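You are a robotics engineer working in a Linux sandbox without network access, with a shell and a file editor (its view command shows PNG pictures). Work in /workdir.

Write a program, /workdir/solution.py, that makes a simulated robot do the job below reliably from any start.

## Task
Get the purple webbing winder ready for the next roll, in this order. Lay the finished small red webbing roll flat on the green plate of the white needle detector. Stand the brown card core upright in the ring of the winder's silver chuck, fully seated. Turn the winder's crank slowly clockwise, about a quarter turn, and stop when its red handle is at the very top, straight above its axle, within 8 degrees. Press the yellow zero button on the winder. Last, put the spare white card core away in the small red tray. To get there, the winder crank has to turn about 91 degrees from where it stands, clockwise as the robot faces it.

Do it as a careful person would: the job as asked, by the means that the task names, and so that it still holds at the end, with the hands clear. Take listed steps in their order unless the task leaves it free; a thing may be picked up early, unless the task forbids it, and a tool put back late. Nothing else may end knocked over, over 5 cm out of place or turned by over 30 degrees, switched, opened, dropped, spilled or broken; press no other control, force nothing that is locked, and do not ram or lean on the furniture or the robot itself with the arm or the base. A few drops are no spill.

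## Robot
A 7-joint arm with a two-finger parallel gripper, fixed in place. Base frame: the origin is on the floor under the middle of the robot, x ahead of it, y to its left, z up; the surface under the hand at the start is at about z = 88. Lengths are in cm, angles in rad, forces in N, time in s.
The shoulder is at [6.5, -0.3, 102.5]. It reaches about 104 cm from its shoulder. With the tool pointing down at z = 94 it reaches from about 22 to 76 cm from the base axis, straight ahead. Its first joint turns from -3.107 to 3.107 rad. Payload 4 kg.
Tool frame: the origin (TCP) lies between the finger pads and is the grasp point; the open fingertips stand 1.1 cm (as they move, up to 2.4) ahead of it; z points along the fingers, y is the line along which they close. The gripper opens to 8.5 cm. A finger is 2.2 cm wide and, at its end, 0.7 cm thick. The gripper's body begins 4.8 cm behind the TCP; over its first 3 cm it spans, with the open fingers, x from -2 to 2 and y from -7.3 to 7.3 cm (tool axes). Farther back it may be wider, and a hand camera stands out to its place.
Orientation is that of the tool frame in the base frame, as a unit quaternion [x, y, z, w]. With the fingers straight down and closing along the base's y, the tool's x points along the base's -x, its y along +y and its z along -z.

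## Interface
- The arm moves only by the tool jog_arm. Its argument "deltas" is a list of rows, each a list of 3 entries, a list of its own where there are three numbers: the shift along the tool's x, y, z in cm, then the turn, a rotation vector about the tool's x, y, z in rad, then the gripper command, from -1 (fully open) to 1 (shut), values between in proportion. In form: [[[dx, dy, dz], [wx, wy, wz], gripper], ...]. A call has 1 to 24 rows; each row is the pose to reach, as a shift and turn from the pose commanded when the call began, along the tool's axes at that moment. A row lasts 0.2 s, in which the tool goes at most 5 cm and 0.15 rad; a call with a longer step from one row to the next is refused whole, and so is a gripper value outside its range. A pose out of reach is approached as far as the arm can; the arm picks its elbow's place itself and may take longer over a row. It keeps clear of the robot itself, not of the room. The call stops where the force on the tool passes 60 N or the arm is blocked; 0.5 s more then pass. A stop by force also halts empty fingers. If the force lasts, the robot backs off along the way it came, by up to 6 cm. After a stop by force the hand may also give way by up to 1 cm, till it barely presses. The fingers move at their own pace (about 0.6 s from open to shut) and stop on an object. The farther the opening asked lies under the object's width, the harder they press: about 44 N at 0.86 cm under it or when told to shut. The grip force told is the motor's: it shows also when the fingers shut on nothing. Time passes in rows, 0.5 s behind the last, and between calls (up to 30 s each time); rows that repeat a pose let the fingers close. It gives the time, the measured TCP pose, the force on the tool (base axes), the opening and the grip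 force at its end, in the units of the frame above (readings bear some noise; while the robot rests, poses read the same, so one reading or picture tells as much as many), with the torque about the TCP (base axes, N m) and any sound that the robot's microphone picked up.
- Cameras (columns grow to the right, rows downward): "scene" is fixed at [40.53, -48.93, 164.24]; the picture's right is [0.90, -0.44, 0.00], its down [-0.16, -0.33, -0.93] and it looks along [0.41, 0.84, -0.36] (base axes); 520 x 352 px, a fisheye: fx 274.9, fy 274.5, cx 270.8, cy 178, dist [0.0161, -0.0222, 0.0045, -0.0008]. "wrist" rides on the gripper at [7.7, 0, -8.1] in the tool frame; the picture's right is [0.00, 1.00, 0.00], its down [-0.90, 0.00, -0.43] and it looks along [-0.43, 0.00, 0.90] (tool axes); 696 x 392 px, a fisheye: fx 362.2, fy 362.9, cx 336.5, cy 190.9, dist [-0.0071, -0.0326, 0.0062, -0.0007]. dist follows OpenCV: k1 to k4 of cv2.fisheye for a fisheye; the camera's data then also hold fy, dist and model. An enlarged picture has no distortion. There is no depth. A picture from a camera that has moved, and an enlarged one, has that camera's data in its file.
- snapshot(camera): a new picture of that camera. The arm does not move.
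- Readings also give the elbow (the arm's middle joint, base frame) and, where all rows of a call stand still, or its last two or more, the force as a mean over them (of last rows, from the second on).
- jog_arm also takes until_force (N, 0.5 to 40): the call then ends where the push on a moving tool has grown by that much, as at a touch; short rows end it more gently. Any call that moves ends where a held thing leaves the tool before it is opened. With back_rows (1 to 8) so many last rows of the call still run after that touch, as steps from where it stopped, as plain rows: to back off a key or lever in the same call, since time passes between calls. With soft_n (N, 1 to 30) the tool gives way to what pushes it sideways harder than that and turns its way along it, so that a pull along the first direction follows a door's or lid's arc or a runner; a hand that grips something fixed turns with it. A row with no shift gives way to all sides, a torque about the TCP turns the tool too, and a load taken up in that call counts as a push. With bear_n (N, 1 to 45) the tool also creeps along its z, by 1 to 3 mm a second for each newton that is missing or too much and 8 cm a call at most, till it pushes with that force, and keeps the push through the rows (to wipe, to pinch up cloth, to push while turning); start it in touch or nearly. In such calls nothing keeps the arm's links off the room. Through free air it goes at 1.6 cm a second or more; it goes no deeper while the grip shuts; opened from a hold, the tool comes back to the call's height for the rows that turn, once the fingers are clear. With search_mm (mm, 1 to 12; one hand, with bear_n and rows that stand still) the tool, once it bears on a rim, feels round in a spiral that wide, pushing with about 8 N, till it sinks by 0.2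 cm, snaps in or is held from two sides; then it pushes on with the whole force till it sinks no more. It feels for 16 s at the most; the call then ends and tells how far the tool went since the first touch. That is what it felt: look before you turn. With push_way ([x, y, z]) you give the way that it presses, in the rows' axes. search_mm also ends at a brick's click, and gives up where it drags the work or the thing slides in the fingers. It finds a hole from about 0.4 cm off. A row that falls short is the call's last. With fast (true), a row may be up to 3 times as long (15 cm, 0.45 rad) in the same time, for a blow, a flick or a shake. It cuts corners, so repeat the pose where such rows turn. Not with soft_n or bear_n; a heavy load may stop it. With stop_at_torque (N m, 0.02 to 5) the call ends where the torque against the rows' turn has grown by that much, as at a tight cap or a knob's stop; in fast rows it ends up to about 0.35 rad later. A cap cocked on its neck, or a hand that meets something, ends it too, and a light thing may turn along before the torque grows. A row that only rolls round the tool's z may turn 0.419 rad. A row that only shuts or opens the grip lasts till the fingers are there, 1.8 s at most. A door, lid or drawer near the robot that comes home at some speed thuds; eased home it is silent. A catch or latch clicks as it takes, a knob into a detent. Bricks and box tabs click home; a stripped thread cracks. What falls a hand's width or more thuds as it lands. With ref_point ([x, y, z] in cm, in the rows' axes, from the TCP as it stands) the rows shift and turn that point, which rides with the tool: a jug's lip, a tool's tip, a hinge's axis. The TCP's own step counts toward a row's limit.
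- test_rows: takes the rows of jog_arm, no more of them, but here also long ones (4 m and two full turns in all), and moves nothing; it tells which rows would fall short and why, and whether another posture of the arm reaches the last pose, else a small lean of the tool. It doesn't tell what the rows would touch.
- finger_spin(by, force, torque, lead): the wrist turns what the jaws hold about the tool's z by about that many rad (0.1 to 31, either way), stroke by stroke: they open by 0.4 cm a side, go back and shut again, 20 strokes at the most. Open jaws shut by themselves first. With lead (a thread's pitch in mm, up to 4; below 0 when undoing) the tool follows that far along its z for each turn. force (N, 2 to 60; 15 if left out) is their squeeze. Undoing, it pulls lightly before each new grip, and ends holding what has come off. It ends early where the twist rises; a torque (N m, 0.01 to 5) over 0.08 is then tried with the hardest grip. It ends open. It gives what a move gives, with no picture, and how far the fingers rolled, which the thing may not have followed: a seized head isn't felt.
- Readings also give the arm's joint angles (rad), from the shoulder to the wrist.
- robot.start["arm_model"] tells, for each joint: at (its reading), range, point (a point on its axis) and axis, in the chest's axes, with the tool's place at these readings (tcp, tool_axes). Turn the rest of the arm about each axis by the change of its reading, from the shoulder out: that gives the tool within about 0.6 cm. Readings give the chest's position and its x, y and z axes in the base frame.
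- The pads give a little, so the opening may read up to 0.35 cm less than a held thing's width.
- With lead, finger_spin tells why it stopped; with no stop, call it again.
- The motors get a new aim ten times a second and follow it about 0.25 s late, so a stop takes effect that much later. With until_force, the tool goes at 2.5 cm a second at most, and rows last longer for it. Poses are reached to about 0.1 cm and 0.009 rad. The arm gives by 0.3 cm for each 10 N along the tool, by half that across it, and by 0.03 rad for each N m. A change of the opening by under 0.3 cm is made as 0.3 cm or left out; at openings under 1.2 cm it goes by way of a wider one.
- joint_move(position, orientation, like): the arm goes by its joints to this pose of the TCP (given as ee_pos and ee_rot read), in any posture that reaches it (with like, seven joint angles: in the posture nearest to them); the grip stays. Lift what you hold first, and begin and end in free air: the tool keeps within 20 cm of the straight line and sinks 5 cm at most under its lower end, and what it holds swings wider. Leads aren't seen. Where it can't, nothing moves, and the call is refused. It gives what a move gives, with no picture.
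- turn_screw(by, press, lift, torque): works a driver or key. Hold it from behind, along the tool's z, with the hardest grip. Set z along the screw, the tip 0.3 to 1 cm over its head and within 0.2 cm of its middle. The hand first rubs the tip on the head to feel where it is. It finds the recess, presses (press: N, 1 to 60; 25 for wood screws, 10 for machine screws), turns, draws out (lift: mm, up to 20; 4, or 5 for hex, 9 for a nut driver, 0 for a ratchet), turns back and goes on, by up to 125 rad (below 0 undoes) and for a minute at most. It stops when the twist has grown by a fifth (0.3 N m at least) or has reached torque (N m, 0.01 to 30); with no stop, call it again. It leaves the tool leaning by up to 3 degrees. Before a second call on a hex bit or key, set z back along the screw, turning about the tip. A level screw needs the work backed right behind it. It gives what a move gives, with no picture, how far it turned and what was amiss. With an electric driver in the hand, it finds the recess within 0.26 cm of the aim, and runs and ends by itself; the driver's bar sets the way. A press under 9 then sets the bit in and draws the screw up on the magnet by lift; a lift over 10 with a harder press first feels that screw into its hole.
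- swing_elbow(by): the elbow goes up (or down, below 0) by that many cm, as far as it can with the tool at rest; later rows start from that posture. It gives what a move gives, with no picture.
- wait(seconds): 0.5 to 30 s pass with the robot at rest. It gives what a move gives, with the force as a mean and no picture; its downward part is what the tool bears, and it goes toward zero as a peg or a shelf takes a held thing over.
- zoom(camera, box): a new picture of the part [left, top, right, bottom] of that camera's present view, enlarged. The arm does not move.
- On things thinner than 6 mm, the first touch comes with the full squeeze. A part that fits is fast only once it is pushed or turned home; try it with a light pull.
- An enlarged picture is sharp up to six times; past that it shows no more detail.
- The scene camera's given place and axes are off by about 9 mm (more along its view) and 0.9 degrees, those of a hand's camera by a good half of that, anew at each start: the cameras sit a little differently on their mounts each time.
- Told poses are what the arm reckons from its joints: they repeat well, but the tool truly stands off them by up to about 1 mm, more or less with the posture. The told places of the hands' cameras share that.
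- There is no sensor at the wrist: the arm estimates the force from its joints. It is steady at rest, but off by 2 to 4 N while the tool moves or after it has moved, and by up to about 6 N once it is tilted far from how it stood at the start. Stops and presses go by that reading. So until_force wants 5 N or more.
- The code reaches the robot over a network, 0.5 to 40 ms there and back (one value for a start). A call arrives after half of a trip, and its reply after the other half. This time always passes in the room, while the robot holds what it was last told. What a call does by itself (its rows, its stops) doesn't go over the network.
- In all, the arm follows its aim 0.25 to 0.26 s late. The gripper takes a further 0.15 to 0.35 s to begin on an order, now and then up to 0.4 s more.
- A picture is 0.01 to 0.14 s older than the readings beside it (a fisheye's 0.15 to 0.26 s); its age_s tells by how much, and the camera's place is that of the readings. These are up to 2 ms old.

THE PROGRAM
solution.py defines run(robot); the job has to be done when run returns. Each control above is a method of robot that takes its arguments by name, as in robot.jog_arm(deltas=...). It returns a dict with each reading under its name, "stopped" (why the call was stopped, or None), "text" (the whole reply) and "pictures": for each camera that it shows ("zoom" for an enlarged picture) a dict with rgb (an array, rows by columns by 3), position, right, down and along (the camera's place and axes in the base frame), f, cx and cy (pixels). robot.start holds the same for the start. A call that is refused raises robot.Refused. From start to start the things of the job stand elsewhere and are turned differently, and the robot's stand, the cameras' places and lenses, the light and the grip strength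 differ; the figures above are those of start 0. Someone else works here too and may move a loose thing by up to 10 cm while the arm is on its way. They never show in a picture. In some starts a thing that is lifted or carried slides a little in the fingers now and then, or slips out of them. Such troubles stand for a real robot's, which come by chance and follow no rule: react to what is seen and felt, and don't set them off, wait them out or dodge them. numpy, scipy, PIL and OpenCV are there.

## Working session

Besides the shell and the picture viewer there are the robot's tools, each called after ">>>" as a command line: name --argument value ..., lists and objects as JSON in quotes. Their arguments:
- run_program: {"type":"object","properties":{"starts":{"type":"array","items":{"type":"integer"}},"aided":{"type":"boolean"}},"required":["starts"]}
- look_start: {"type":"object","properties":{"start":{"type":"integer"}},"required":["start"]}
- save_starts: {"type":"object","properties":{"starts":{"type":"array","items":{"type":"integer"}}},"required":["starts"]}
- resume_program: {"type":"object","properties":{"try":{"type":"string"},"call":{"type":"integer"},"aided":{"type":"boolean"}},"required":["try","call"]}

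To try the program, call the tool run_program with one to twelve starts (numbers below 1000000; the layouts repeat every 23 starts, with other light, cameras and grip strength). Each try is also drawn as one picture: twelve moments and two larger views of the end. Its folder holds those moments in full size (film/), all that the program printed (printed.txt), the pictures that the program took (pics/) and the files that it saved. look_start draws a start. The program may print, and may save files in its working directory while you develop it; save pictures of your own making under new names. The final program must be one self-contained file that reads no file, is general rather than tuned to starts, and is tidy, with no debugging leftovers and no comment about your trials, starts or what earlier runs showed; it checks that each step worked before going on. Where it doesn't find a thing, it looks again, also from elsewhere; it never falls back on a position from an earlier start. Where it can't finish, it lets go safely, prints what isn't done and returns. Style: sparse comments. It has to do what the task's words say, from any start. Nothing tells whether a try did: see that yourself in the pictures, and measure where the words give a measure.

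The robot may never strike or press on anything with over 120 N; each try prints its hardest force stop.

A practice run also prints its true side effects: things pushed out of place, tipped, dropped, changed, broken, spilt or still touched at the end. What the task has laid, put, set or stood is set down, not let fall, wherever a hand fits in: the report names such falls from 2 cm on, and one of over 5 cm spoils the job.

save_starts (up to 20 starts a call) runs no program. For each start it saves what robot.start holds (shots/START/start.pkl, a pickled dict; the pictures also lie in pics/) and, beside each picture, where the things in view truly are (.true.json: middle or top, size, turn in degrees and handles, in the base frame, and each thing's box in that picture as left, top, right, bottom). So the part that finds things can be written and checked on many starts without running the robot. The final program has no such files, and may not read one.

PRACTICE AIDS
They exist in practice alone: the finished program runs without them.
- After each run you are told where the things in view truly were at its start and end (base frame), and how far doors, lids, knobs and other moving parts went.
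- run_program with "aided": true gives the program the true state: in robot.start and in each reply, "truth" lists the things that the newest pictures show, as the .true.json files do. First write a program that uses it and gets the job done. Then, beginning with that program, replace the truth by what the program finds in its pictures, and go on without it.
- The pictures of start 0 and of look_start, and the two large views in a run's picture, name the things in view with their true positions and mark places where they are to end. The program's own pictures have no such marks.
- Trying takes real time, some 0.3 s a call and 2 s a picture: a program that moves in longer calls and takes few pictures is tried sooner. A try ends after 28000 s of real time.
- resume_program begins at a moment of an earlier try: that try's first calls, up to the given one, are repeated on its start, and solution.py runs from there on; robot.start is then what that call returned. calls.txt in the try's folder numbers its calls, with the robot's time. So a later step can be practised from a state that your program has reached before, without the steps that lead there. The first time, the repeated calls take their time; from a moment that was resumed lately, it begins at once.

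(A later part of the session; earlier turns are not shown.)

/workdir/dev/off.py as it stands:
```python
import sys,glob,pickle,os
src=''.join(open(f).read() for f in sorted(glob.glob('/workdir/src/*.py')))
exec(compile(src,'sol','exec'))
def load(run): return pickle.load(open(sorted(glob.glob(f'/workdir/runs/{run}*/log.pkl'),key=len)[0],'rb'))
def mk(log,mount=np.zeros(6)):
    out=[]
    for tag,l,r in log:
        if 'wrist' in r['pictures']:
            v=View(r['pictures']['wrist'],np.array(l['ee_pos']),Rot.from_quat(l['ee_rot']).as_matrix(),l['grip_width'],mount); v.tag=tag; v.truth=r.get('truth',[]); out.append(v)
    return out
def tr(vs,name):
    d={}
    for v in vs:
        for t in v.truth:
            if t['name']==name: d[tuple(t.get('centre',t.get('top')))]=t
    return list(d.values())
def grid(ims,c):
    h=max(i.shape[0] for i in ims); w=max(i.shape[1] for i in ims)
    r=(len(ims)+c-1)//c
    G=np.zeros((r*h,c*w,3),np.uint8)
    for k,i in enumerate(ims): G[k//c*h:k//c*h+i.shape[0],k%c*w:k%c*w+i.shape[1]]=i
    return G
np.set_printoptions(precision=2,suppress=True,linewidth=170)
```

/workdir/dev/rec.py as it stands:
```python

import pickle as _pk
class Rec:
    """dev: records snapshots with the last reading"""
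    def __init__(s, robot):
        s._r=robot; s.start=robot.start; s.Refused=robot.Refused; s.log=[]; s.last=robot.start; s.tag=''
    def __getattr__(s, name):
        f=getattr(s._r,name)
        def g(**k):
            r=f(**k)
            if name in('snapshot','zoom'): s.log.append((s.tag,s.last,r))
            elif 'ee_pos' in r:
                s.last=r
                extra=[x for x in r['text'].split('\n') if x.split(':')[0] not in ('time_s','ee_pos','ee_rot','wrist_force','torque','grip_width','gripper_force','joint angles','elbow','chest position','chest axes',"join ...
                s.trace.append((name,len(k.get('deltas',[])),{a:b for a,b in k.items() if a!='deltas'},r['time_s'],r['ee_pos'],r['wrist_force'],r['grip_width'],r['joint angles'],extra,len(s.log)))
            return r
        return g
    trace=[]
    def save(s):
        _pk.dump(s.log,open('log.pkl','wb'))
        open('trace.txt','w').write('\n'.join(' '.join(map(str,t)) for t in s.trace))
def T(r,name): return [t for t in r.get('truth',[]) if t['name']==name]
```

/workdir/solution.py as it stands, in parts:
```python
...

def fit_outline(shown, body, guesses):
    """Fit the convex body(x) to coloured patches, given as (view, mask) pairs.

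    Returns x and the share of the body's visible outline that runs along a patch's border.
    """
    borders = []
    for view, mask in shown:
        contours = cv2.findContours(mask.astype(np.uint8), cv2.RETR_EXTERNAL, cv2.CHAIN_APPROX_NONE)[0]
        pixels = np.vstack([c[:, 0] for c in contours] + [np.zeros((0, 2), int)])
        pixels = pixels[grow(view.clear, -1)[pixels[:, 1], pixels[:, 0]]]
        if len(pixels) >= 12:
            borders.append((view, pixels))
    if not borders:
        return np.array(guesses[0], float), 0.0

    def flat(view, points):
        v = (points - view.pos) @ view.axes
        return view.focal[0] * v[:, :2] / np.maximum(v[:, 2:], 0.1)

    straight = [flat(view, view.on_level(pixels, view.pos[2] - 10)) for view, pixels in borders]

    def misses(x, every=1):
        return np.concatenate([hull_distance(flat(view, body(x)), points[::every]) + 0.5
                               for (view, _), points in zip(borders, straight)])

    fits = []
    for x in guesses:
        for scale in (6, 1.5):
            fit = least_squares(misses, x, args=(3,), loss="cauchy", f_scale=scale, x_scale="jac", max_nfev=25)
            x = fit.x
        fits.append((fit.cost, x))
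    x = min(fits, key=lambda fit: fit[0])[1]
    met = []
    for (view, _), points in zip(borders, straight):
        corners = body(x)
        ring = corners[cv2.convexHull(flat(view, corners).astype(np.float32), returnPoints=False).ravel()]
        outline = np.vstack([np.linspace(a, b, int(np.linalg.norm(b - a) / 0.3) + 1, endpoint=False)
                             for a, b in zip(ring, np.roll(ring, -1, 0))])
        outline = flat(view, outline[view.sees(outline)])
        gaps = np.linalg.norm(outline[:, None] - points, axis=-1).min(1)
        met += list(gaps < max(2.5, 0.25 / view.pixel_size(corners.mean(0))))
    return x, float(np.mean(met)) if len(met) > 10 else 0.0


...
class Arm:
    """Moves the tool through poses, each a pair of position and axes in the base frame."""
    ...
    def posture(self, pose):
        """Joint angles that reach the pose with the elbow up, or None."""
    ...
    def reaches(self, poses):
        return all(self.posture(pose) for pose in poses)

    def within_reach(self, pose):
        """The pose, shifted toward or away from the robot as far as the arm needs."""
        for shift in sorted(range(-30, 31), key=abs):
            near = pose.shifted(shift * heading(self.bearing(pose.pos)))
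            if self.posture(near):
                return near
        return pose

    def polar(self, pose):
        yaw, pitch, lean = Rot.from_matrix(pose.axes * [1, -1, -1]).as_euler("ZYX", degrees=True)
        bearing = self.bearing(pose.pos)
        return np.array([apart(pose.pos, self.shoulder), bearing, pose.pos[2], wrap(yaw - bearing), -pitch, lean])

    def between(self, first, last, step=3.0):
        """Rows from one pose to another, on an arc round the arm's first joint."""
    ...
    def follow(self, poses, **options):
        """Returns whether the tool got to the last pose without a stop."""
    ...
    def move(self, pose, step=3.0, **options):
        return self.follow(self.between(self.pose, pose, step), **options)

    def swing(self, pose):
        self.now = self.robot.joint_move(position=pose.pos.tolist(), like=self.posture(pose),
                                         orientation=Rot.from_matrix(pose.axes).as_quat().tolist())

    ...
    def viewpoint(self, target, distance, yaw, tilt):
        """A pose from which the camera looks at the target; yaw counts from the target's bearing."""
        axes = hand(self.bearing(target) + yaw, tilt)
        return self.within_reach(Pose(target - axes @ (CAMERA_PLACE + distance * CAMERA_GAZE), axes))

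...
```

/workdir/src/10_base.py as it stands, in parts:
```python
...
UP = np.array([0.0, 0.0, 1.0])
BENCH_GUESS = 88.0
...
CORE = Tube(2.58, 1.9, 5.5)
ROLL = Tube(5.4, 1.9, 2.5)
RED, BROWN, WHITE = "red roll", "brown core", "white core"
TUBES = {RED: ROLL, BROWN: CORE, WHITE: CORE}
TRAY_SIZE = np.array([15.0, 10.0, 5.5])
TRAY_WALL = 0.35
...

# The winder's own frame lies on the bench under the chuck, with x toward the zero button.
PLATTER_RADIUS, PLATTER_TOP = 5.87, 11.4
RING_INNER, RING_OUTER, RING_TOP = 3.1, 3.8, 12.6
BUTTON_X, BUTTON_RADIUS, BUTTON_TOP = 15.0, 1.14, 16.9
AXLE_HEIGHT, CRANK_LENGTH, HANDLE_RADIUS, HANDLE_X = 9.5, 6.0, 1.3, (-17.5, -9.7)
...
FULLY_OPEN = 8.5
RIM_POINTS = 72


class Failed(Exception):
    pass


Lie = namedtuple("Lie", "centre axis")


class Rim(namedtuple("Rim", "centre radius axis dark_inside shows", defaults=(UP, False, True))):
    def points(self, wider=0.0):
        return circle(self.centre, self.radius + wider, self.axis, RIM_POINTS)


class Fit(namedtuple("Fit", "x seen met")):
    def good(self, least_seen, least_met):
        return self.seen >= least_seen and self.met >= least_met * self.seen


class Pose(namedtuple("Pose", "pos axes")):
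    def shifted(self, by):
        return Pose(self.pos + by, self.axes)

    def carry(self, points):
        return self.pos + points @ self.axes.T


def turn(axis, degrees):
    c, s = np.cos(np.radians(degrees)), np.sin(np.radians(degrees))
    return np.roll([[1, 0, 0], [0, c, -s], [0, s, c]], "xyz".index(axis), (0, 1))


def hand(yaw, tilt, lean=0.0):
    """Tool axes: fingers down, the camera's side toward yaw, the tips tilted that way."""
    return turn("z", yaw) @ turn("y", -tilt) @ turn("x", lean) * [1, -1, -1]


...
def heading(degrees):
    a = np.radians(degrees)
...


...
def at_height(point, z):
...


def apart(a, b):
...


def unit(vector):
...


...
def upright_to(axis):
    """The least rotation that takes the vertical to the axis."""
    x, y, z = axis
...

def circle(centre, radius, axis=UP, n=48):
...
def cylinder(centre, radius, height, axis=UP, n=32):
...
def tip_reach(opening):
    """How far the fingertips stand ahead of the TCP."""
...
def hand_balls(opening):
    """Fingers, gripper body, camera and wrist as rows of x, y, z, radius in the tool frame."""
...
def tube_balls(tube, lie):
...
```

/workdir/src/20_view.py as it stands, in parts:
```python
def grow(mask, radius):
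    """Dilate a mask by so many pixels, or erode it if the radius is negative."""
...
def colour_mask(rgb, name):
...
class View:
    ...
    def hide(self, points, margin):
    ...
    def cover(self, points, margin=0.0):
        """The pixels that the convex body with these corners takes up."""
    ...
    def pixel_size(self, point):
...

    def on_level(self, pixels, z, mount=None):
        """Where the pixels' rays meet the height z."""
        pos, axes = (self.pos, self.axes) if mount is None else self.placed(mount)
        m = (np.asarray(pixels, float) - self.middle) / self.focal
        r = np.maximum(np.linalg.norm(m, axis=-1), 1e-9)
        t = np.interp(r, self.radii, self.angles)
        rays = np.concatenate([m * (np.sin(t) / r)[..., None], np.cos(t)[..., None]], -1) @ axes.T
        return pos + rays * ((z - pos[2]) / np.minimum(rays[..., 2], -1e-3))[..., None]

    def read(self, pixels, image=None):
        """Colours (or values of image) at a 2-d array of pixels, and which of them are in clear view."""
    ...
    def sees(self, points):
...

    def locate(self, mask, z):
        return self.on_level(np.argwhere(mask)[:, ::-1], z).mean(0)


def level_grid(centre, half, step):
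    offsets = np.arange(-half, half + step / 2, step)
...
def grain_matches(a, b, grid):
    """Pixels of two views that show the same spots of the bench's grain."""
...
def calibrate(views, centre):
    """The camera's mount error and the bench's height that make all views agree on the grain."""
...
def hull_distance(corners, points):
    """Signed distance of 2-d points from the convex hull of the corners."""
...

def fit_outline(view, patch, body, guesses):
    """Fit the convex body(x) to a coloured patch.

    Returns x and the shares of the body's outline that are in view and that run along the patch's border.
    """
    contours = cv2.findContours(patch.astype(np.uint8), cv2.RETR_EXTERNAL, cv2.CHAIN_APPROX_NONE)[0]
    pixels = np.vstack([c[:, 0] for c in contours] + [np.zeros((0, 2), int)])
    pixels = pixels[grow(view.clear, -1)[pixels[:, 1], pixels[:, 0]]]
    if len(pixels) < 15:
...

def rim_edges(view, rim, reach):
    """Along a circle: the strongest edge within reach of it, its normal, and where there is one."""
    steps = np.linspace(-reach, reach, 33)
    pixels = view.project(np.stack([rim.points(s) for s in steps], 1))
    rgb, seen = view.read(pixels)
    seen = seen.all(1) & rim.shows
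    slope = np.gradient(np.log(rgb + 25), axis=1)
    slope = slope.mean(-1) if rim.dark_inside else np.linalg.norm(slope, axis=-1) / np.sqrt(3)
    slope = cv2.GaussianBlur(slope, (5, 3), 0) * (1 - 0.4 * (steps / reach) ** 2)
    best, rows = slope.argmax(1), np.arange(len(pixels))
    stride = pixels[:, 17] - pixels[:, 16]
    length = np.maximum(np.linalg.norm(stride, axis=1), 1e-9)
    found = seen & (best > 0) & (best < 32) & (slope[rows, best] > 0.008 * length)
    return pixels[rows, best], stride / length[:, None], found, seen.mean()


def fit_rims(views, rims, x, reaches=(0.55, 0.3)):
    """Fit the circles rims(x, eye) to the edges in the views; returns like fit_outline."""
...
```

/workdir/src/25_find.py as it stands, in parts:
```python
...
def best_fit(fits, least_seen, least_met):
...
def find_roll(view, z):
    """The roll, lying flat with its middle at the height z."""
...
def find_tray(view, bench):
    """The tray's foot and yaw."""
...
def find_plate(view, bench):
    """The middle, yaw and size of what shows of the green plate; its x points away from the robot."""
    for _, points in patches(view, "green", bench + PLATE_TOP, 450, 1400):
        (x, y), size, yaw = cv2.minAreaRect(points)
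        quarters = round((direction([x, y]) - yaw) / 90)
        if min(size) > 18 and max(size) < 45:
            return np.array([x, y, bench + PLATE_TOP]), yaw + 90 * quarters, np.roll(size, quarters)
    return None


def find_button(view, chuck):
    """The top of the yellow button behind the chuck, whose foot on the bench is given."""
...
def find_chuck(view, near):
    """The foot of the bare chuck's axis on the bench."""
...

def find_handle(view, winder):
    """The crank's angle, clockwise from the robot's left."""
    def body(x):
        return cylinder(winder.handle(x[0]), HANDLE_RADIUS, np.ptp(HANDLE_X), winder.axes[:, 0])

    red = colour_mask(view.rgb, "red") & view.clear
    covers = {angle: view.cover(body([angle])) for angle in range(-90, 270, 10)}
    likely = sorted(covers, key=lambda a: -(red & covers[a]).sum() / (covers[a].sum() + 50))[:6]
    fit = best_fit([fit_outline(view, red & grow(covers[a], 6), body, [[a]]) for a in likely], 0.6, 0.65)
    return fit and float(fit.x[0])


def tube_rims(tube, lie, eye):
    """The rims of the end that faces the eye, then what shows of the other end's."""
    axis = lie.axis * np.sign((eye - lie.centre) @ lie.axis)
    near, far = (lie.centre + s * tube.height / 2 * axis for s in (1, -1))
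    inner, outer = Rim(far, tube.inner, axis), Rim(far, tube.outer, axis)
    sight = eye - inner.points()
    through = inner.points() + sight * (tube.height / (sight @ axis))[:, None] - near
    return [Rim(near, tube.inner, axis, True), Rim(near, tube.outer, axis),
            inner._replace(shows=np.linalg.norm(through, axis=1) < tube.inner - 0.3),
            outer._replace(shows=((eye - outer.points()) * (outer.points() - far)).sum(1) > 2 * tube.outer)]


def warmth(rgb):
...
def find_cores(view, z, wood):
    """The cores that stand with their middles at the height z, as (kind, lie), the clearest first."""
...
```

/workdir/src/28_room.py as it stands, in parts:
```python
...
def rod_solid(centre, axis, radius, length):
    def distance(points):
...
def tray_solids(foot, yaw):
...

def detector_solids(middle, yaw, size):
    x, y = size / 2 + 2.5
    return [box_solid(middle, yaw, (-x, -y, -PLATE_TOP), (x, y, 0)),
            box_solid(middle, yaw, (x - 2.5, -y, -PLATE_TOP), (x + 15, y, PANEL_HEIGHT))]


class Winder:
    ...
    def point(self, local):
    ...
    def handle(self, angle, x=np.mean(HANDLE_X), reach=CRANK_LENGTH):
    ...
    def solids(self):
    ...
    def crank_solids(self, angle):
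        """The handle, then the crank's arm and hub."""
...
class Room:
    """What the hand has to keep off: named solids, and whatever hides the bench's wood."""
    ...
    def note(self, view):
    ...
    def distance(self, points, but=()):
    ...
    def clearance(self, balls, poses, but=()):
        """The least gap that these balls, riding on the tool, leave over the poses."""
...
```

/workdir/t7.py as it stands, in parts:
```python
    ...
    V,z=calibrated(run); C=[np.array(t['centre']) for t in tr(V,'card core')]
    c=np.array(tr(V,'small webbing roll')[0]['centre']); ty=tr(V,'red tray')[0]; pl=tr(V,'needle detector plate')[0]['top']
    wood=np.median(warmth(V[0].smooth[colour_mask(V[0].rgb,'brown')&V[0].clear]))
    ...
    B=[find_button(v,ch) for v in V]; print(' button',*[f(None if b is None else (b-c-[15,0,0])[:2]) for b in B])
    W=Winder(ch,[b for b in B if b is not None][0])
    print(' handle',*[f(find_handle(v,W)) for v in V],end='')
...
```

```bash
cd /workdir && sed -i 's/\[b for b in B if b is not None\]\[0\]/([b for b in B if b is not None]+[c+[15,0,3.1]])[0]/' t7.py && python3 t7.py
```

```text
010_start0
 roll [0.05 0.01] [-0.04  0.07] [0.06 0.  ] [-0.06  0.03] [-0.06 -0.12]
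 button - - [0.11 0.09] - [0.01 0.01]
 handle 1.87 -5.79 1.52 1.48 - tray [ 0.04 -0.01  0.12] - - - -
 plate [-0.63  0.1   0.15 25.46 38.73] - [ 0.18  0.87  0.27 26.82 37.26] - [ 0.    0.05  0.08 26.82 38.8 ] cores [['w0.1', 'b0.1'], ['w0.1', 'w31.9'], ['w0.0', 'b0.0'], ['w0.0', 'b0.0'], []] 4.5
010_start1
 roll [ 0.1  -0.08] [0.05 0.05] [ 0.05 -0.07] [ 0.   -0.02] [ 0.1  -0.38]
 button - - - - -
 handle 0.5 -7.64 1.67 -1.59 - tray [ 0.21  0.11 -0.2 ] - - - [ 0.23 -0.07 -0.31]
 plate [-3.76  0.33  0.2  19.19 38.39] - [-0.12  0.51 -0.06 26.48 38.24] - [-0.03  0.03 -0.06 26.61 38.49] cores [['w0.2', 'b0.2'], ['w0.2', 'b0.3'], ['w0.2'], ['w0.1', 'b0.3'], []] 4.6
010_start15
 roll [-0.03 -0.11] [-0.13 -0.09] [-0.09 -0.14] [-0.14 -0.08] [-0.07 -0.28]
 button - - - - -
 handle 3.98 -9.42 4.21 1.85 - tray [-0.04 -0.07 -0.32] - - - -
 plate [-3.26  0.06  0.21 20.61 38.68] - [-0.26  0.13 -0.01 26.68 38.72] - [-0.24 -0.15 -0.1  26.75 38.73] cores [['b0.1', 'w0.1'], ['b0.1', 'w0.1'], ['b0.1', 'w0.1'], ['w0.1', 'b0.1'], []] 4.4
010_start18
 roll [-0.29  0.04] [-0.32  0.13] [-0.39 -0.02] [-0.25  0.08] [ 0.06 -0.08]
 button - - - - -
 handle 1.4 0.66 1.83 -0.47 - tray [-0.19  0.22  0.04] [-0.29  0.21 -0.21] [-0.17  0.21 -0.19] [-0.23  0.19  0.36] -
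 plate [-4.57  0.44  0.09 18.51 38.45] - [-1.12  1.61 -0.43 26.12 36.61] - [-0.54  0.19 -0.47 26.42 38.38] cores [['w0.2'], ['w0.2', 'b0.2'], ['b0.2', 'w0.2'], ['w0.2'], []] 4.3
010_start20
 roll [-0.26 -0.05] [-0.24 -0.01] [-0.24 -0.08] [-0.27  0.02] [-0.26 -0.24]
 button - - - - -
 handle 1.52 -4.23 1.41 -0.68 - tray [-0.06  0.    0.67] - - [-0.06 -0.01  0.58] [-0.08  0.01  0.55]
 plate [-1.99  0.21  0.29 23.14 38.59] - [-0.4   2.32 -0.02 26.59 34.59] - [-0.27  0.06  0.04 26.69 38.61] cores [['b0.2', 'w0.2'], ['w0.2', 'b0.2'], [], ['w0.2'], []] 4.8
010_start4
 roll [-0.03  0.09] [-0.14  0.18] [-0.12  0.05] [-0.14  0.18] [-0.2  -0.15]
 button [-0.05  0.16] - - - -
 handle - -9.43 3.09 -1.19 - tray [0.06 0.12 0.34] - - - [-0.17  0.2   0.42]
 plate [-0.11  0.35  0.32 26.27 38.4 ] - [-0.21  2.93 -0.14 26.41 33.25] - [-0.2   0.19  0.1  26.47 38.48] cores [['b0.2', 'w0.2'], ['b0.1', 'w0.2'], ['w0.2', 'b0.1'], ['b0.1', 'w0.2'], []] 4.7
010_start5
 roll [-0.22 -0.01] [-0.3   0.08] [-0.3  -0.05] [-0.3   0.11] [-0.3  -0.33]
 button - - - - -
 handle 1.13 -4.08 1.24 -1.45 - tray [-0.04  0.09 -0.17] - [-0.1   0.21 -1.26] - [-0.09 -0.   -0.03]
 plate [-1.19  0.36  0.33 24.56 38.33] - [-0.42  0.6   0.03 26.33 38.  ] - [-0.34  0.14  0.09 26.47 38.38] cores [['b0.2'], ['b0.2', 'w0.2'], ['b0.2'], ['b0.2'], []] 4.1
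010_start7
 roll [-0.24 -0.15] [-0.27 -0.01] [-0.33 -0.19] [-0.29  0.02] [-0.3  -0.55]
 button [-0.31 -0.18] - [-0.46 -0.17] - -
 handle - -9.15 0.42 -2.19 - tray [-0.2  -0.02 -0.51] - - [-0.22 -0.1  -0.49] [-0.26  0.01 -0.53]
 plate [-0.46  0.19  0.02 26.43 38.38] - [-0.66  3.21 -0.31 26.42 32.69] - [-0.52 -0.01 -0.04 26.51 38.36] cores [['b0.1', 'w0.2'], ['b0.1'], ['b0.2', 'w0.2'], ['b0.1', 'w0.1'], []] 4.0
010_start8
 roll [-0.06  0.02] [-0.1   0.06] [-0.09 -0.05] [-0.12  0.05] [-0.11 -0.29]
 button [-0.13 -0.08] - - - -
 handle -0.01 -4.58 -0.3 -1.44 - tray [-0.05 -0.01 -0.3 ] [-0.05  0.03 -0.56] - [-0.11  0.09 -0.63] -
 plate [-0.22  0.25  0.19 26.5  38.57] - [-0.3   2.69 -0.11 26.58 33.67] - [-0.32  0.13 -0.03 26.56 38.47] cores [['w0.1'], ['w0.0', 'b0.0'], ['w0.1', 'b0.0'], ['b0.0', 'w0.1'], []] 3.8
010_start9
 roll [-0.26 -0.21] [-0.22 -0.03] [-0.2  -0.17] [-0.32 -0.08] [-0.23 -0.24]
 button - - - - -
 handle 2.25 -9.41 4.16 5.86 - tray [-0.28 -0.09  0.65] - - - -
 plate - - [-0.43  3.47 -0.03 26.43 31.91] - [-0.41  0.01 -0.24 26.54 38.65] cores [['b0.2'], ['b0.2', 'w0.1'], ['w0.2', 'b0.2'], ['b0.3', 'w0.3'], []] 3.9
```

```bash
cd /workdir && python3 - <<'E'
s=open('src/20_view.py').read()
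a=s.index('def fit_outline'); b=s.index('def rim_edges')
s=s[:a]+'''def fit_outline(shown, body, guesses):
    """Fit the convex body(x) to coloured patches, given as (view, patch) pairs.

    Returns x and the shares of the body's outline that are in view and that run along a patch's border.
    """
    borders = []
    for view, patch in shown:
        contours = cv2.findContours(patch.astype(np.uint8), cv2.RETR_EXTERNAL, cv2.CHAIN_APPROX_NONE)[0]
        pixels = np.vstack([c[:, 0] for c in contours] + [np.zeros((0, 2), int)])
        pixels = pixels[grow(view.clear, -1)[pixels[:, 1], pixels[:, 0]]]
        if len(pixels) < 15:
            return Fit(np.array(guesses[0], float), 0.0, 0.0)
        borders.append((view, view.straighten(view.on_level(pixels, view.pos[2] - 10))))

    def misses(x):
        corners = body(x)
        return np.concatenate([hull_distance(view.straighten(corners), border[::2]) + 0.5 for view, border in borders])

    fits = []
    for x in guesses:
        for scale in (6, 1.5):
            fit = least_squares(misses, x, loss="cauchy", f_scale=scale, x_scale="jac", max_nfev=25)
            x = fit.x
        fits.append(fit)
    x = min(fits, key=lambda fit: fit.cost).x
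    corners, shares = body(x), []
    for view, border in borders:
        ring = corners[cv2.convexHull(view.straighten(corners).astype(np.float32), returnPoints=False).ravel()]
        outline = np.vstack([np.linspace(a, b, int(np.linalg.norm(b - a) / 0.3) + 1, endpoint=False)
                             for a, b in zip(ring, np.roll(ring, -1, 0))])
        seen = view.sees(outline)
        gaps = np.linalg.norm(view.straighten(outline)[:, None] - border, axis=-1).min(1)
        shares.append([seen.mean(), (seen & (gaps < max(2.5, 0.3 / view.pixel_size(corners.mean(0))))).mean()])
    return Fit(x, *np.mean(shares, 0))


'''+s[b:]
s=s.replace('''    def on_level(self''','''    def straighten(self, points):
        """Like project, for a lens without distortion."""
        v = (points - self.pos) @ self.axes
        return self.focal[0] * v[:, :2] / np.maximum(v[:, 2:], 0.1)

    def on_level(self''')
s=s.replace('''

    def locate(self, mask, z):
        return self.on_level(np.argwhere(mask)[:, ::-1], z).mean(0)
''','\n')
open('src/20_view.py','w').write(s)
s=open('src/25_find.py').read()
s=s.replace("fit_outline(view, patch, body","fit_outline([(view, patch)], body")
a=s.index('def find_handle'); b=s.index('def tube_rims')
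s=s[:a]+'''def find_handle(views, winder):
    """The crank's angle, clockwise from the robot's left, from two views or more."""
    def body(x):
        return cylinder(winder.handle(*x), HANDLE_RADIUS, np.ptp(HANDLE_X), winder.axes[:, 0])

    reds = [colour_mask(view.rgb, "red") & view.clear for view in views]
    covers = {angle: [view.cover(body([angle])) for view in views] for angle in range(-90, 270, 10)}
    likely = sorted(covers, key=lambda a: -sum((r & c).sum() / (c.sum() + 50) for r, c in zip(reds, covers[a])))
    fits = [fit_outline([(view, red & grow(cover, 8)) for view, red, cover in zip(views, reds, covers[angle])],
                        body, [[angle, np.mean(HANDLE_X), CRANK_LENGTH]]) for angle in likely[:4]]
    fit = best_fit([fit for fit in fits if abs(fit.x[2] - CRANK_LENGTH) < 0.8], 0.6, 0.6)
    return fit and float(fit.x[0])


'''+s[b:]
s+='''

def measure_tube(views, tube, guess):
    """A tube's lie, with nothing taken for granted, from views that show it near the guess."""
    frame = upright_to(guess.axis)

    def lie(x):
        return Lie(guess.centre + x[:3], frame @ unit(np.r_[x[3:], 1]))

    fit = fit_rims(views, lambda x, eye: tube_rims(tube, lie(x), eye), np.zeros(5), (0.55, 0.35, 0.2))
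    return lie(fit.x) if fit.good(0.25, 0.55) else None
'''
open('src/25_find.py','w').write(s)
E
cat > src/40_job.py <<'E'


Grip = namedtuple("Grip", "pose opening squeeze merit")
Hold = namedtuple("Hold", "name lie opening width")


def in_tool(pose, lie):
    return Lie((lie.centre - pose.pos) @ pose.axes, lie.axis @ pose.axes)


def in_base(pose, lie):
    return Lie(pose.carry(lie.centre), pose.axes @ lie.axis)


def wall_grips(tube, lie):
    """Grips with one finger in a tube's hole: they can be firm without crushing it."""
    bite, wall = min(2.7, tube.height - 0.5), tube.outer - tube.inner
    for tilt in (0, 12, 24):
        for yaw in range(0, 360, 15):
            axes = upright_to(lie.axis) @ hand(yaw, tilt)
            middle = lie.centre + (tube.height - bite) / 2 * lie.axis - (tip_reach(wall) - bite / 2) * axes[:, 2]
            for side in (-1, 1):
                pose = Pose(middle + side * (tube.inner + wall / 2) * axes[:, 1], axes)
                yield Grip(pose, wall + 2.3, 0.0, -0.01 * tilt)


def backed(pose, by):
    return pose.shifted(-by * pose.axes[:, 2])


def line(first, last, step):
    n = int(np.linalg.norm(last.pos - first.pos) / step) + 1
    return [Pose(pos, last.axes) for pos in np.linspace(first.pos, last.pos, n + 1)[1:]]


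class Job:
    def __init__(self, robot):
        self.arm = Arm(robot)
        self.mount, self.bench = np.zeros(6), BENCH_GUESS
        self.room = self.winder = self.plate = self.tray = self.wood = self.crank = self.hold = None
        self.lies, self.views = {}, []

    # Looking

    def look(self):
        view = self.arm.look(self.mount)
        if self.hold:
            tube, lie = TUBES[self.hold.name], in_base(self.arm.pose, self.hold.lie)
            view.hide(cylinder(lie.centre, tube.outer, tube.height, lie.axis), 0.5)
        if self.room:
            self.room.note(view)
        self.views.append(view)
        return view

    def look_at(self, target, distance, yaw, tilt):
        self.travel(self.arm.viewpoint(target, distance, yaw, tilt))
        return self.look()

    def search(self, what, finder, near=None, recent=0):
        """The finder's result in one of the recent views, else in new ones: near the place, then all over."""
        for view in self.views[::-1][:recent]:
            found = finder(view)
            if found is not None:
                return found
        stations = [] if near is None else [(near, 27, 0, 30), (near, 30, -60, 35), (near, 30, 60, 35)]
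        stations += [(at_height(self.arm.shoulder + reach * heading(bearing), self.bench), 42, yaw, tilt)
                     for reach, yaw, tilt in ((45, 0, 28), (62, 0, 48), (42, -70, 20), (42, 70, 20))
                     for bearing in (60, 30, 0, -30)]
        for station in stations:
            try:
                found = finder(self.look_at(*station))
            except NoWay:
                continue
            if found is not None:
                return found
        raise Failed(f"the {what} was not found")

    def survey(self):
        arm = self.arm
        arm.move(arm.pose.shifted(max(0, self.bench + 34 - arm.pose.pos[2]) * UP))
        arm.swing(Pose(np.array([40, 10, self.bench + 46]), hand(0, 28)))
        self.look()

        def roll_on_chuck(view):
            return find_roll(view, self.bench + RING_TOP + ROLL.height / 2)

        chuck = at_height(self.search(RED, roll_on_chuck, recent=1).centre, self.bench)
        front = chuck - 10 * heading(arm.bearing(chuck)) + 10 * heading(arm.bearing(chuck) + 110)
        for turned in (0, 25, -25):
            for station in ((front, 42, 70 + turned, 18), (chuck + 12 * UP, 34, turned - 10, 50),
                            (front, 42, turned - 80, 18)):
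                self.look_at(*station)
            self.mount, self.bench, agreeing = calibrate(self.views[-7:], front)
            if agreeing > 50:
                break
        else:
            raise Failed("the camera could not be calibrated")
        self.wood = np.median(np.concatenate(
            [warmth(view.smooth[colour_mask(view.rgb, "brown") & view.clear]) for view in self.views]))

        self.lies[RED] = self.search(RED, roll_on_chuck, chuck, recent=4)
        chuck = at_height(self.lies[RED].centre, self.bench)
        button = self.search("zero button", lambda view: find_button(view, chuck),
                             chuck + BUTTON_TOP * UP + 8 * heading(arm.bearing(chuck)), recent=4)
        self.winder = Winder(chuck, button)
        self.plate = self.search("green plate", lambda view: find_plate(view, self.bench), recent=99)
        self.look_at(self.plate[0] - 12 * heading(self.plate[1]), 40, 0, 42)
        self.plate = self.search("green plate", lambda view: find_plate(view, self.bench), recent=99)

        self.room = Room(self.bench, chuck)
        for view in self.views:
            self.room.note(view)
        self.room.put("winder", self.winder.solids())
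        self.room.put("detector", detector_solids(*self.plate))
        self.remember(RED, self.lies[RED])
        self.measure_crank(self.views[-4:-1])
        self.locate_tray(recent=99)
        for name in (BROWN, WHITE):
            self.locate(name, recent=99)

    def remember(self, name, lie):
        self.lies[name] = lie
        self.room.put(name, [rod_solid(*lie, TUBES[name].outer, TUBES[name].height)])
        return lie

    def spot(self, name, view):
        """Where the roll or a core stands in this view, or None."""
        if name == RED:
            return find_roll(view, self.lies[RED].centre[2])
        for kind, lie in find_cores(view, self.bench + CORE.height / 2, self.wood):
            if (kind == name and (self.room.gap(circle(lie.centre, 4.5)) > 0).mean() > 0.25
                    and self.room.distance(lie.centre, but=(name, "clutter")) > 1.5):
                return lie
        return None

    def locate(self, name, recent=0):
        near = self.lies[name].centre if name in self.lies else None
        return self.remember(name, self.search(name, lambda view: self.spot(name, view), near, recent))

    def locate_tray(self, recent=0):
        self.tray = self.search("red tray", lambda view: find_tray(view, self.bench),
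                                self.tray and self.tray[0], recent)
        self.room.put("tray", tray_solids(*self.tray))

    def winder_views(self, turned=0):
        target = self.winder.point([-6, 0, AXLE_HEIGHT + 3])
        yaw = self.winder.yaw - self.arm.bearing(target) + turned
        return [self.look_at(target, 28, yaw + side, 45) for side in (45, -35)]

    def measure_crank(self, views):
        for turned in (0, 25, -25, None):
            self.crank = find_handle(views, self.winder)
            if self.crank is not None:
                handle, *arm = self.winder.crank_solids(self.crank)
                self.room.put("handle", [handle])
                self.room.put("crank", arm)
                return self.crank
            if turned is not None:
                views = self.winder_views(turned)
        raise Failed("the crank's handle was not found")

    # Moving

    def balls(self):
        if not self.hold:
            return hand_balls(self.arm.opening)
        return np.vstack([hand_balls(self.hold.width), tube_balls(TUBES[self.hold.name], self.hold.lie)])

    def route(self, start, goal):
        """Rows up, across and down, at the least height that keeps well off everything."""
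        arm, balls = self.arm, self.balls()
        wanted = min(1.0, self.room.clearance(balls, [start, goal]) - 0.2)
        best = (min(0.2, wanted), None)
        for z in np.arange(max(start.pos[2], goal.pos[2]), self.bench + 55, 2):
            first, last = (arm.within_reach(Pose(at_height(pose.pos, z), pose.axes)) for pose in (start, goal))
            up, across, down = arm.between(start, first), arm.between(first, last), arm.between(last, goal)
            if arm.reaches(across):
                gap = min(self.room.clearance(balls, across) - 1.3,
                          self.room.clearance(balls, arm.between(start, first, 1) + arm.between(last, goal, 1)))
                if gap > best[0]:
                    best = (gap, up + up[-1:] + across + across[-1:] + down)
                if gap >= wanted:
                    break
        if best[1] is None:
            raise NoWay("there is no clear way for the hand")
        return best[1]

    def travel(self, goal):
        arm = self.arm
        if not arm.posture(goal):
            raise NoWay("a place is out of reach")
        arrived = arm.follow(self.route(arm.pose, goal) if self.room else arm.between(arm.pose, goal))
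        self.check_hold()
        if not arrived:
            raise Mishap("the hand was stopped on its way")

    def check_hold(self):
        if self.hold and self.arm.now["grip_width"] < 0.4 * self.hold.width:
            name, lie = self.hold.name, in_base(self.arm.pose, self.hold.lie)
            self.hold = None
            self.lies[name] = lie
            raise Mishap(f"the {name} slipped out of the fingers")

    # Taking and setting down

    def placings(self, name, held, opening, axes, spots):
        """Poses that stand a thing, held so, on one of the spots, as (merit, pose), the best first."""
        axis = axes @ held.axis
        level = upright_to(axis * np.sign(axis[2] or 1)).T @ axes
        hand_only, thing = hand_balls(opening), tube_balls(TUBES[name], held)
        options = []
        for rank, spot in enumerate(spots):
            for yaw in range(-180, 180, 15):
                axes = turn("z", yaw) @ level
                pose = Pose(spot - axes @ held.centre, axes)
                over = pose.shifted(self.drop_height(name) * UP)
                if self.arm.reaches([pose, over, backed(pose, 4)]):
                    gap = min(self.room.clearance(hand_only, [pose, backed(pose, 2), backed(pose, 4)], [name]),
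                              self.room.clearance(thing, [over], [name]))
                    twist = abs(self.arm.polar(pose)[3])
                    options.append((min(gap, 1.2) - 0.05 * rank - 0.001 * twist, pose))
        return sorted((option for option in options if option[0] > 0), key=lambda option: -option[0])

    def drop_height(self, name):
        """How far over its place a thing is brought before it is lowered."""
        return {RED: 2.5, BROWN: RING_TOP - PLATTER_TOP + 1.8, WHITE: TRAY_SIZE[2] + 2}[name]

    def way_out(self, name, grip, held):
        """The clearest rows that lift a thing free, straight up or after a shift aside, and their gap."""
        tube = TUBES[name]
        balls = np.vstack([hand_balls(tube.outer - tube.inner), tube_balls(tube, held)])
        raised, options = grip.pose.shifted(1.2 * UP), []
        for aside in [np.zeros(3), *circle(0, 2, n=8), *circle(0, 4.5, n=12)]:
            rows = line(raised, raised.shifted(aside), 0.8)
            rows += line(rows[-1], self.arm.within_reach(rows[-1].shifted(tube.height * UP)), 0.8)
            if self.arm.reaches(rows):
                gap = self.room.clearance(balls, rows, [name, "bench"])
                options.append((min(gap, 1.0) - 0.03 * np.linalg.norm(aside), [raised] + rows))
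                if gap > 1:
                    break
        return max(options, key=lambda option: option[0], default=(-1, None))

    def plan_grip(self, name, spots):
        """The grip and way out that leave the most room and let the thing be set down on one of the spots."""
        lie, ranked = self.lies[name], []
        for grip in wall_grips(TUBES[name], lie):
            way_in = [backed(grip.pose, by) for by in (0, 1.2, 2.5, 4.5, HOVER)]
            if self.arm.reaches([way_in[0], way_in[-1], grip.pose.shifted(1.2 * UP)]):
                gap = self.room.clearance(hand_balls(grip.opening), way_in, [name])
                ranked.append((min(gap, 1.2) + grip.merit - 0.001 * abs(self.arm.polar(grip.pose)[3]), gap, grip))
        best, placeable = (-9, None, None), {}
        for merit, gap, grip in sorted(ranked, key=lambda option: -option[0]):
            if merit <= best[0] + 0.25 or gap < 0:
                continue
            held = in_tool(grip.pose, lie)
            kind = tuple(np.round(np.r_[held], 1))
            if kind not in placeable:
                placeable[kind] = bool(self.placings(name, held, grip.opening, grip.pose.axes, spots))
            if placeable[kind]:
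                room_out, rows = self.way_out(name, grip, held)
                if room_out > 0 and merit + room_out - 1 > best[0]:
                    best = (merit + room_out - 1, grip, rows)
        if best[1] is None:
            raise NoWay(f"there is no room to take the {name}")
        return best[1:]

    def take(self, name, spots):
        arm, tube = self.arm, TUBES[name]
        for _ in range(5):
            lie = self.lies[name]
            grip, way_out = self.plan_grip(name, spots)
            arm.opening = grip.opening
            self.travel(backed(grip.pose, HOVER))
            self.look()
            shift = self.locate(name, recent=1).centre - lie.centre
            if np.linalg.norm(shift) < 0.6 and np.linalg.norm(arm.pose.pos - grip.pose.pos) < HOVER + 1:
                break
        else:
            raise Mishap(f"the {name} does not stay in its place")
        pose = grip.pose.shifted(shift)
        arm.move(backed(pose, HOVER - 2))
        inside = arm.follow(line(arm.pose, pose, 0.4), until_force=8)
        width = arm.grip(grip.squeeze) if inside else 0
        if not -0.35 < width - (tube.outer - tube.inner) < 1.0:
            arm.grip(grip.opening)
            arm.move(backed(pose, HOVER), 1.5)
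            raise Mishap(f"the fingers missed the {name}")
        self.hold = Hold(name, in_tool(pose, self.lies[name]), grip.opening, width)
        del self.room.solids[name]
        lifted = arm.follow([row.shifted(shift) for row in way_out])
        self.check_hold()
        if not lifted:
            raise Mishap(f"the {name} caught on something")

    def bring(self, spots):
        """Carry the held thing over one of the spots; returns the pose that sets it down there."""
        name = self.hold.name
        for _, pose in self.placings(name, self.hold.lie, self.hold.opening, self.arm.pose.axes, spots)[:6]:
            try:
                self.travel(pose.shifted(self.drop_height(name) * UP))
                return pose
            except NoWay:
                continue
        raise NoWay(f"there is no room to set the {name} down")

    def lower(self, pose):
        """Lower the held thing till it touches; returns by how much the hand is then above the pose."""
        arm = self.arm
        arm.move(Pose(at_height(pose.pos, arm.pose.pos[2]), pose.axes))
        near, below = pose.shifted(1.6 * UP), pose.shifted(-1.2 * UP)
        rows = line(arm.pose, near, 0.45) + line(near, below, 0.2) if arm.pose.pos[2] > near.pos[2] else line(arm.pose, below, 0.2)
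        arm.follow(rows, until_force=7)
        self.check_hold()
        return arm.pose.pos[2] - pose.pos[2]

    def release(self):
        hold, arm = self.hold, self.arm
        arm.grip(hold.opening)
        self.hold = None
        self.remember(hold.name, in_base(arm.pose, hold.lie))
        arm.move(backed(arm.pose, 4), 1.5)

    # The steps

    def lay_roll(self):
        middle, yaw, size = self.plate
        spots = [middle + ROLL.height / 2 * UP - k * heading(yaw) for k in (2, 4, 6) if k + ROLL.outer < size[0] / 2]
        self.take(RED, spots)
        print('roll', self.lower(self.bring(spots)))
        self.release()
        self.look_at(self.lies[RED].centre, 25, 0, 40)
        print(self.locate(RED, recent=1))

    def seat_core(self):
        chuck = self.search("chuck", lambda view: find_chuck(view, self.winder.chuck), self.winder.seat - 2 * UP)
        print('chuck', chuck, self.winder.chuck)
        self.winder = Winder(chuck, self.winder.button)
        self.take(BROWN, [self.winder.seat])
        pose = self.bring([self.winder.seat])
        self.look()
        print('core', self.lower(pose))
        self.release()
        views = self.winder_views()
        print(measure_tube(views, CORE, Lie(self.winder.seat, UP)), self.measure_crank(views))

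    def turn_crank(self):
        arm, winder = self.arm, self.winder
        stroke = float(np.clip(90 - self.crank, -95, 95))
        steps = np.linspace(0, stroke, int(abs(stroke) / 1.95) + 2)

        def grip_at(turned, lean, tilt, x):
            axes = winder.axes @ turn("x", lean + turned - stroke / 2) @ hand(0, tilt)
            return backed(Pose(winder.handle(self.crank + turned, x), axes), 0.3)

        options = []
        for lean in (0, 12, -12, 24, -24):
            for tilt in (15, 25, 5):
                for x in (-12.8, -14.2, -15.6):
                    arc = [grip_at(turned, lean, tilt, x) for turned in steps]
                    way_in, way_out = ([backed(pose, by) for by in np.arange(8, -1, -1.6)] for pose in (arc[0], arc[-1]))
                    if arm.reaches(arc[::6] + way_in[:1] + way_out[:1]):
                        gap = min(self.room.clearance(hand_balls(4.5), way_in, ["handle"]),
                                  self.room.clearance(hand_balls(4.5), arc[::6] + way_out, ["handle", "crank"]))
                        options.append((min(gap, 1.0) - 0.005 * (abs(lean) + abs(tilt - 15)), gap, way_in, arc, way_out))
        _, gap, way_in, arc, way_out = max(options, key=lambda option: option[0], default=(0, -1, 0, 0, 0))
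        if gap < 0:
            raise NoWay("there is no room to turn the crank")
        arm.opening = 4.5
        self.travel(way_in[0])
        width = arm.grip(1.6) if arm.follow(way_in[1:] + way_in[-1:]) else 0
        if abs(width - 2 * HANDLE_RADIUS) < 0.5:
            arm.follow(arc[1:])
        arm.grip(4.5)
        arm.move(backed(arm.pose, 8), 1.6)
        del self.room.solids["handle"], self.room.solids["crank"]
        print('crank', gap, width, self.measure_crank(self.winder_views()))

    def press_zero(self):
        arm, top = self.arm, self.winder.button
        for tilt in (25, 35, 45, 55):
            axes = hand(arm.bearing(top), tilt)
            touch = Pose(top - axes @ [-1.0, 0, tip_reach(0)], axes)
            if arm.posture(touch.shifted(4 * UP)):
                break
        arm.opening = 0
        self.travel(touch.shifted(3 * UP))
        arm.move(touch.shifted(0.6 * UP))
        arm.follow(line(arm.pose, touch.shifted(-0.9 * UP), 0.15), until_force=8)
        print('button', "click" in arm.now["text"], arm.pose.pos - touch.pos, arm.now["wrist_force"])
        arm.move(touch.shifted(4 * UP), 2)

    def stow_core(self):
        def spots():
            foot, yaw = self.tray
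            return [foot + (TRAY_WALL + CORE.height / 2) * UP + k * heading(yaw) for k in (0, 1.5, -1.5)]

        self.take(WHITE, spots())
        for _ in range(5):
            before = self.tray[0]
            pose = self.bring(spots())
            self.look()
            self.locate_tray(recent=1)
            if apart(before, self.tray[0]) < 0.8 and apart(self.arm.pose.pos, pose.pos) < 1:
                break
        print('tray', self.lower(pose.shifted(self.tray[0] - before)))
        self.release()
        self.look_at(self.lies[WHITE].centre, 27, 0, 30)
E
cat > dev/main1.py <<'E'
def run(robot):
    robot=Rec(robot); job=Job(robot)
    np.set_printoptions(precision=2,suppress=True)
    try:
        job.survey(); print(job.lies,job.tray,job.crank)
        job.lay_roll(); job.seat_core(); job.turn_crank(); job.press_zero(); job.stow_core()
    finally: robot.save()
E
python3 - <<'E'
s=open('/workdir/src/10_base.py').read()
s=s.replace('''class Failed(Exception):
    pass
''','''class Failed(Exception):
    """The job cannot go on."""


class Mishap(Failed):
    """A step went wrong, but may be tried again."""


class NoWay(Mishap):
    """A move would not be clear or within reach."""
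''').replace("RIM_POINTS = 72","HOVER = 6.7\nRIM_POINTS = 72")
open('/workdir/src/10_base.py','w').write(s)
E
cat src/*.py dev/rec.py dev/main1.py > solution.py; python3 -c "import solution"
```

```text
(no output)
```

>>> run_program --starts '[4]' --aided true

```text
start 4: the program crashed; ended at 113 s after 58 calls; force stops 0; side effects: none; picture: runs/011_start4/film.png
truly, at the start (base frame, cm): small webbing roll middle [50.8, 27.0, 101.8], turned 179.0 degrees; needle detector plate top [66.8, -18.0, 94.3], turned -90.0 degrees; card core middle [34.9, 46.8, 90.7], turned 138.0 degrees; winder chuck top [50.8, 27.0, 99.4], turned -1.0 degrees; winder crank middle [39.1, 31.0, 97.4], turned to 88.9 degrees (shut 0.0, open 360.0); webbing winder zero button middle [65.8, 27.0, 104.5], slid to -0.0 (shut 0.0, open 0.4); card core middle [58.0, 42.8, 90.7], turned 51.0 degrees; red tray middle [32.6, -1.3, 90.7], turned -124.0 degrees; winder chuck middle [50.8, 27.0, 99.5], turned to 88.9 degrees (shut 0.0, open 360.0)
truly, at the end (base frame, cm): small webbing roll middle [63.7, -17.5, 95.5], turned 136.0 degrees; needle detector plate top [66.8, -18.0, 94.3], turned -90.0 degrees; card core middle [50.5, 27.3, 102.1], turned 119.0 degrees; winder crank middle [39.1, 31.0, 97.4], turned to 88.8 degrees (shut 0.0, open 360.0); webbing winder zero button middle [65.8, 27.0, 104.5], slid to -0.0 (shut 0.0, open 0.4); card core middle [58.0, 42.8, 90.7], turned 51.0 degrees; red tray middle [32.6, -1.3, 90.7], turned -124.0 degrees; winder chuck middle [50.8, 27.0, 99.5], turned to 88.8 degrees (shut 0.0, open 360.0); counting scale sample button middle [53.8, 52.5, 92.9], slid to -0.0 (shut 0.0, open 0.4); strap slider middle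 [36.4, 61.2, 88.8], turned -93.0 degrees; sample size dial middle [54.0, 61.0, 93.6], turned to 0.0 degrees (shut 0.0, open 140.0); strap slider middle [31.8, 61.2, 88.8], turned -97.0 degrees; strap slider middle [27.2, 61.2, 88.8], turned -92.0 degrees; strap slider middle [36.4, 67.0, 88.8], turned -85.0 degrees; strap slider middle [31.8, 67.0, 88.8], turned -94.0 degrees; parts bin middle [31.8, 67.0, 89.7], turned -90.0 degrees
truly, parts that move: winder crank turns from 0 (shut) to 360 (open) degrees: 88.9 at the start, 88.8 to 88.9 on the way, 88.8 at the end; webbing winder zero button slides from 0 (shut) to 4 (open) mm: -0 at the start, -0 to -0 on the way, -0 at the end; winder chuck turns from 0 (shut) to 360 (open) degrees: 88.9 at the start, 88.8 to 88.9 on the way, 88.8 at the end; counting scale sample button slides from 0 (shut) to 4 (open) mm: -0 at the start, -0 to -0 on the way, -0 at the end; detector gain dial turns from 0 (shut) to 140 (open) degrees: 0 at the start, 0 to 0 on the way, 0 at the end; sample size dial turns from 0 (shut) to 140 (open) degrees: 0 at the start, 0 to 0 on the way, 0 at the end; supply platter turns from 0 (shut) to 360 (open) degrees: -0 at the start, -0 to -0 on the way, -0 at the end; needle detector power switch turns from 0 (shut) to 90 (open) degrees: 0 at the start, 0 to 0 on the way, 0 at the end
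{'red roll': Lie(centre=array([ 50.61,  26.89, 102.7 ]), axis=array([0., 0., 1.])), 'brown core': Lie(centre=array([35.03, 46.77, 91.6 ]), axis=array([0., 0., 1.])), 'white core': Lie(centre=array([57.86, 42.46, 91.6 ]), axis=array([0., 0., 1.]))} (array([32.32, -0.98, 88.85]), np.float64(55.57794876380429)) -3.6743177544449415
roll 0.00968927772244399
Lie(centre=array([ 63.46, -17.3 ,  96.42]), axis=array([0., 0., 1.]))
chuck [50.67 27.09 88.85] [50.61 26.89 88.85]
core -0.008089490688945489
Lie(centre=array([ 50.53,  27.36, 102.34]), axis=array([-0.03, -0.  ,  1.  ])) -9.560803422070695
Traceback (most recent call last):
  File "solution.py", line 1187, in run
    job.lay_roll(); job.seat_core(); job.turn_crank(); job.press_zero(); job.stow_core()
                                     ~~~~~~~~~~~~~~^^
  File "solution.py", line 1121, in turn_crank
    self.travel(way_in[0])
    ~~~~~~~~~~~^^^^^^^^^^^
  File "solution.py", line 944, in travel
    arrived = arm.follow(self.route(arm.pose, goal) if self.room else arm.between(arm.pose, goal))
                         ~~~~~~~~~~^^^^^^^^^^^^^^^^
  File "solution.py", line 937, in route
    raise NoWay("there is no clear way for the hand")
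<run_path>.NoWay: there is no clear way for the hand
```

```bash
cd /workdir && cat > t8.py <<'E'
exec(open('dev/off.py').read())
V=mk(load(sys.argv[1])); S=V[:4]; c=np.array(tr(S,'small webbing roll')[0]['centre'])
print(calibrate(S,c+[-15,2,0]))
g=level_grid(at_height(c+[-15,2,0],88),42,0.16)
print([(i,j,len(grain_matches(S[i],S[j],g)[0])) for i in range(4) for j in range(i)])
cv2.imwrite('v/a.png',grid([v.rgb[:,:,::-1] for v in V[:6]],3))
E
python3 t8.py 011_start4; wc -l src/*
```

```text
(array([-0.23,  0.31, -0.6 , -0.01, -0.01,  0.01]), np.float64(88.82874999669657), 161)
[(1, 0, 32), (2, 0, 50), (2, 1, 19), (3, 0, 57), (3, 1, 65), (3, 2, 20)]
  171 src/10_base.py
  251 src/20_view.py
  137 src/25_find.py
   97 src/28_room.py
   96 src/30_arm.py
  407 src/40_job.py
 1159 total
```

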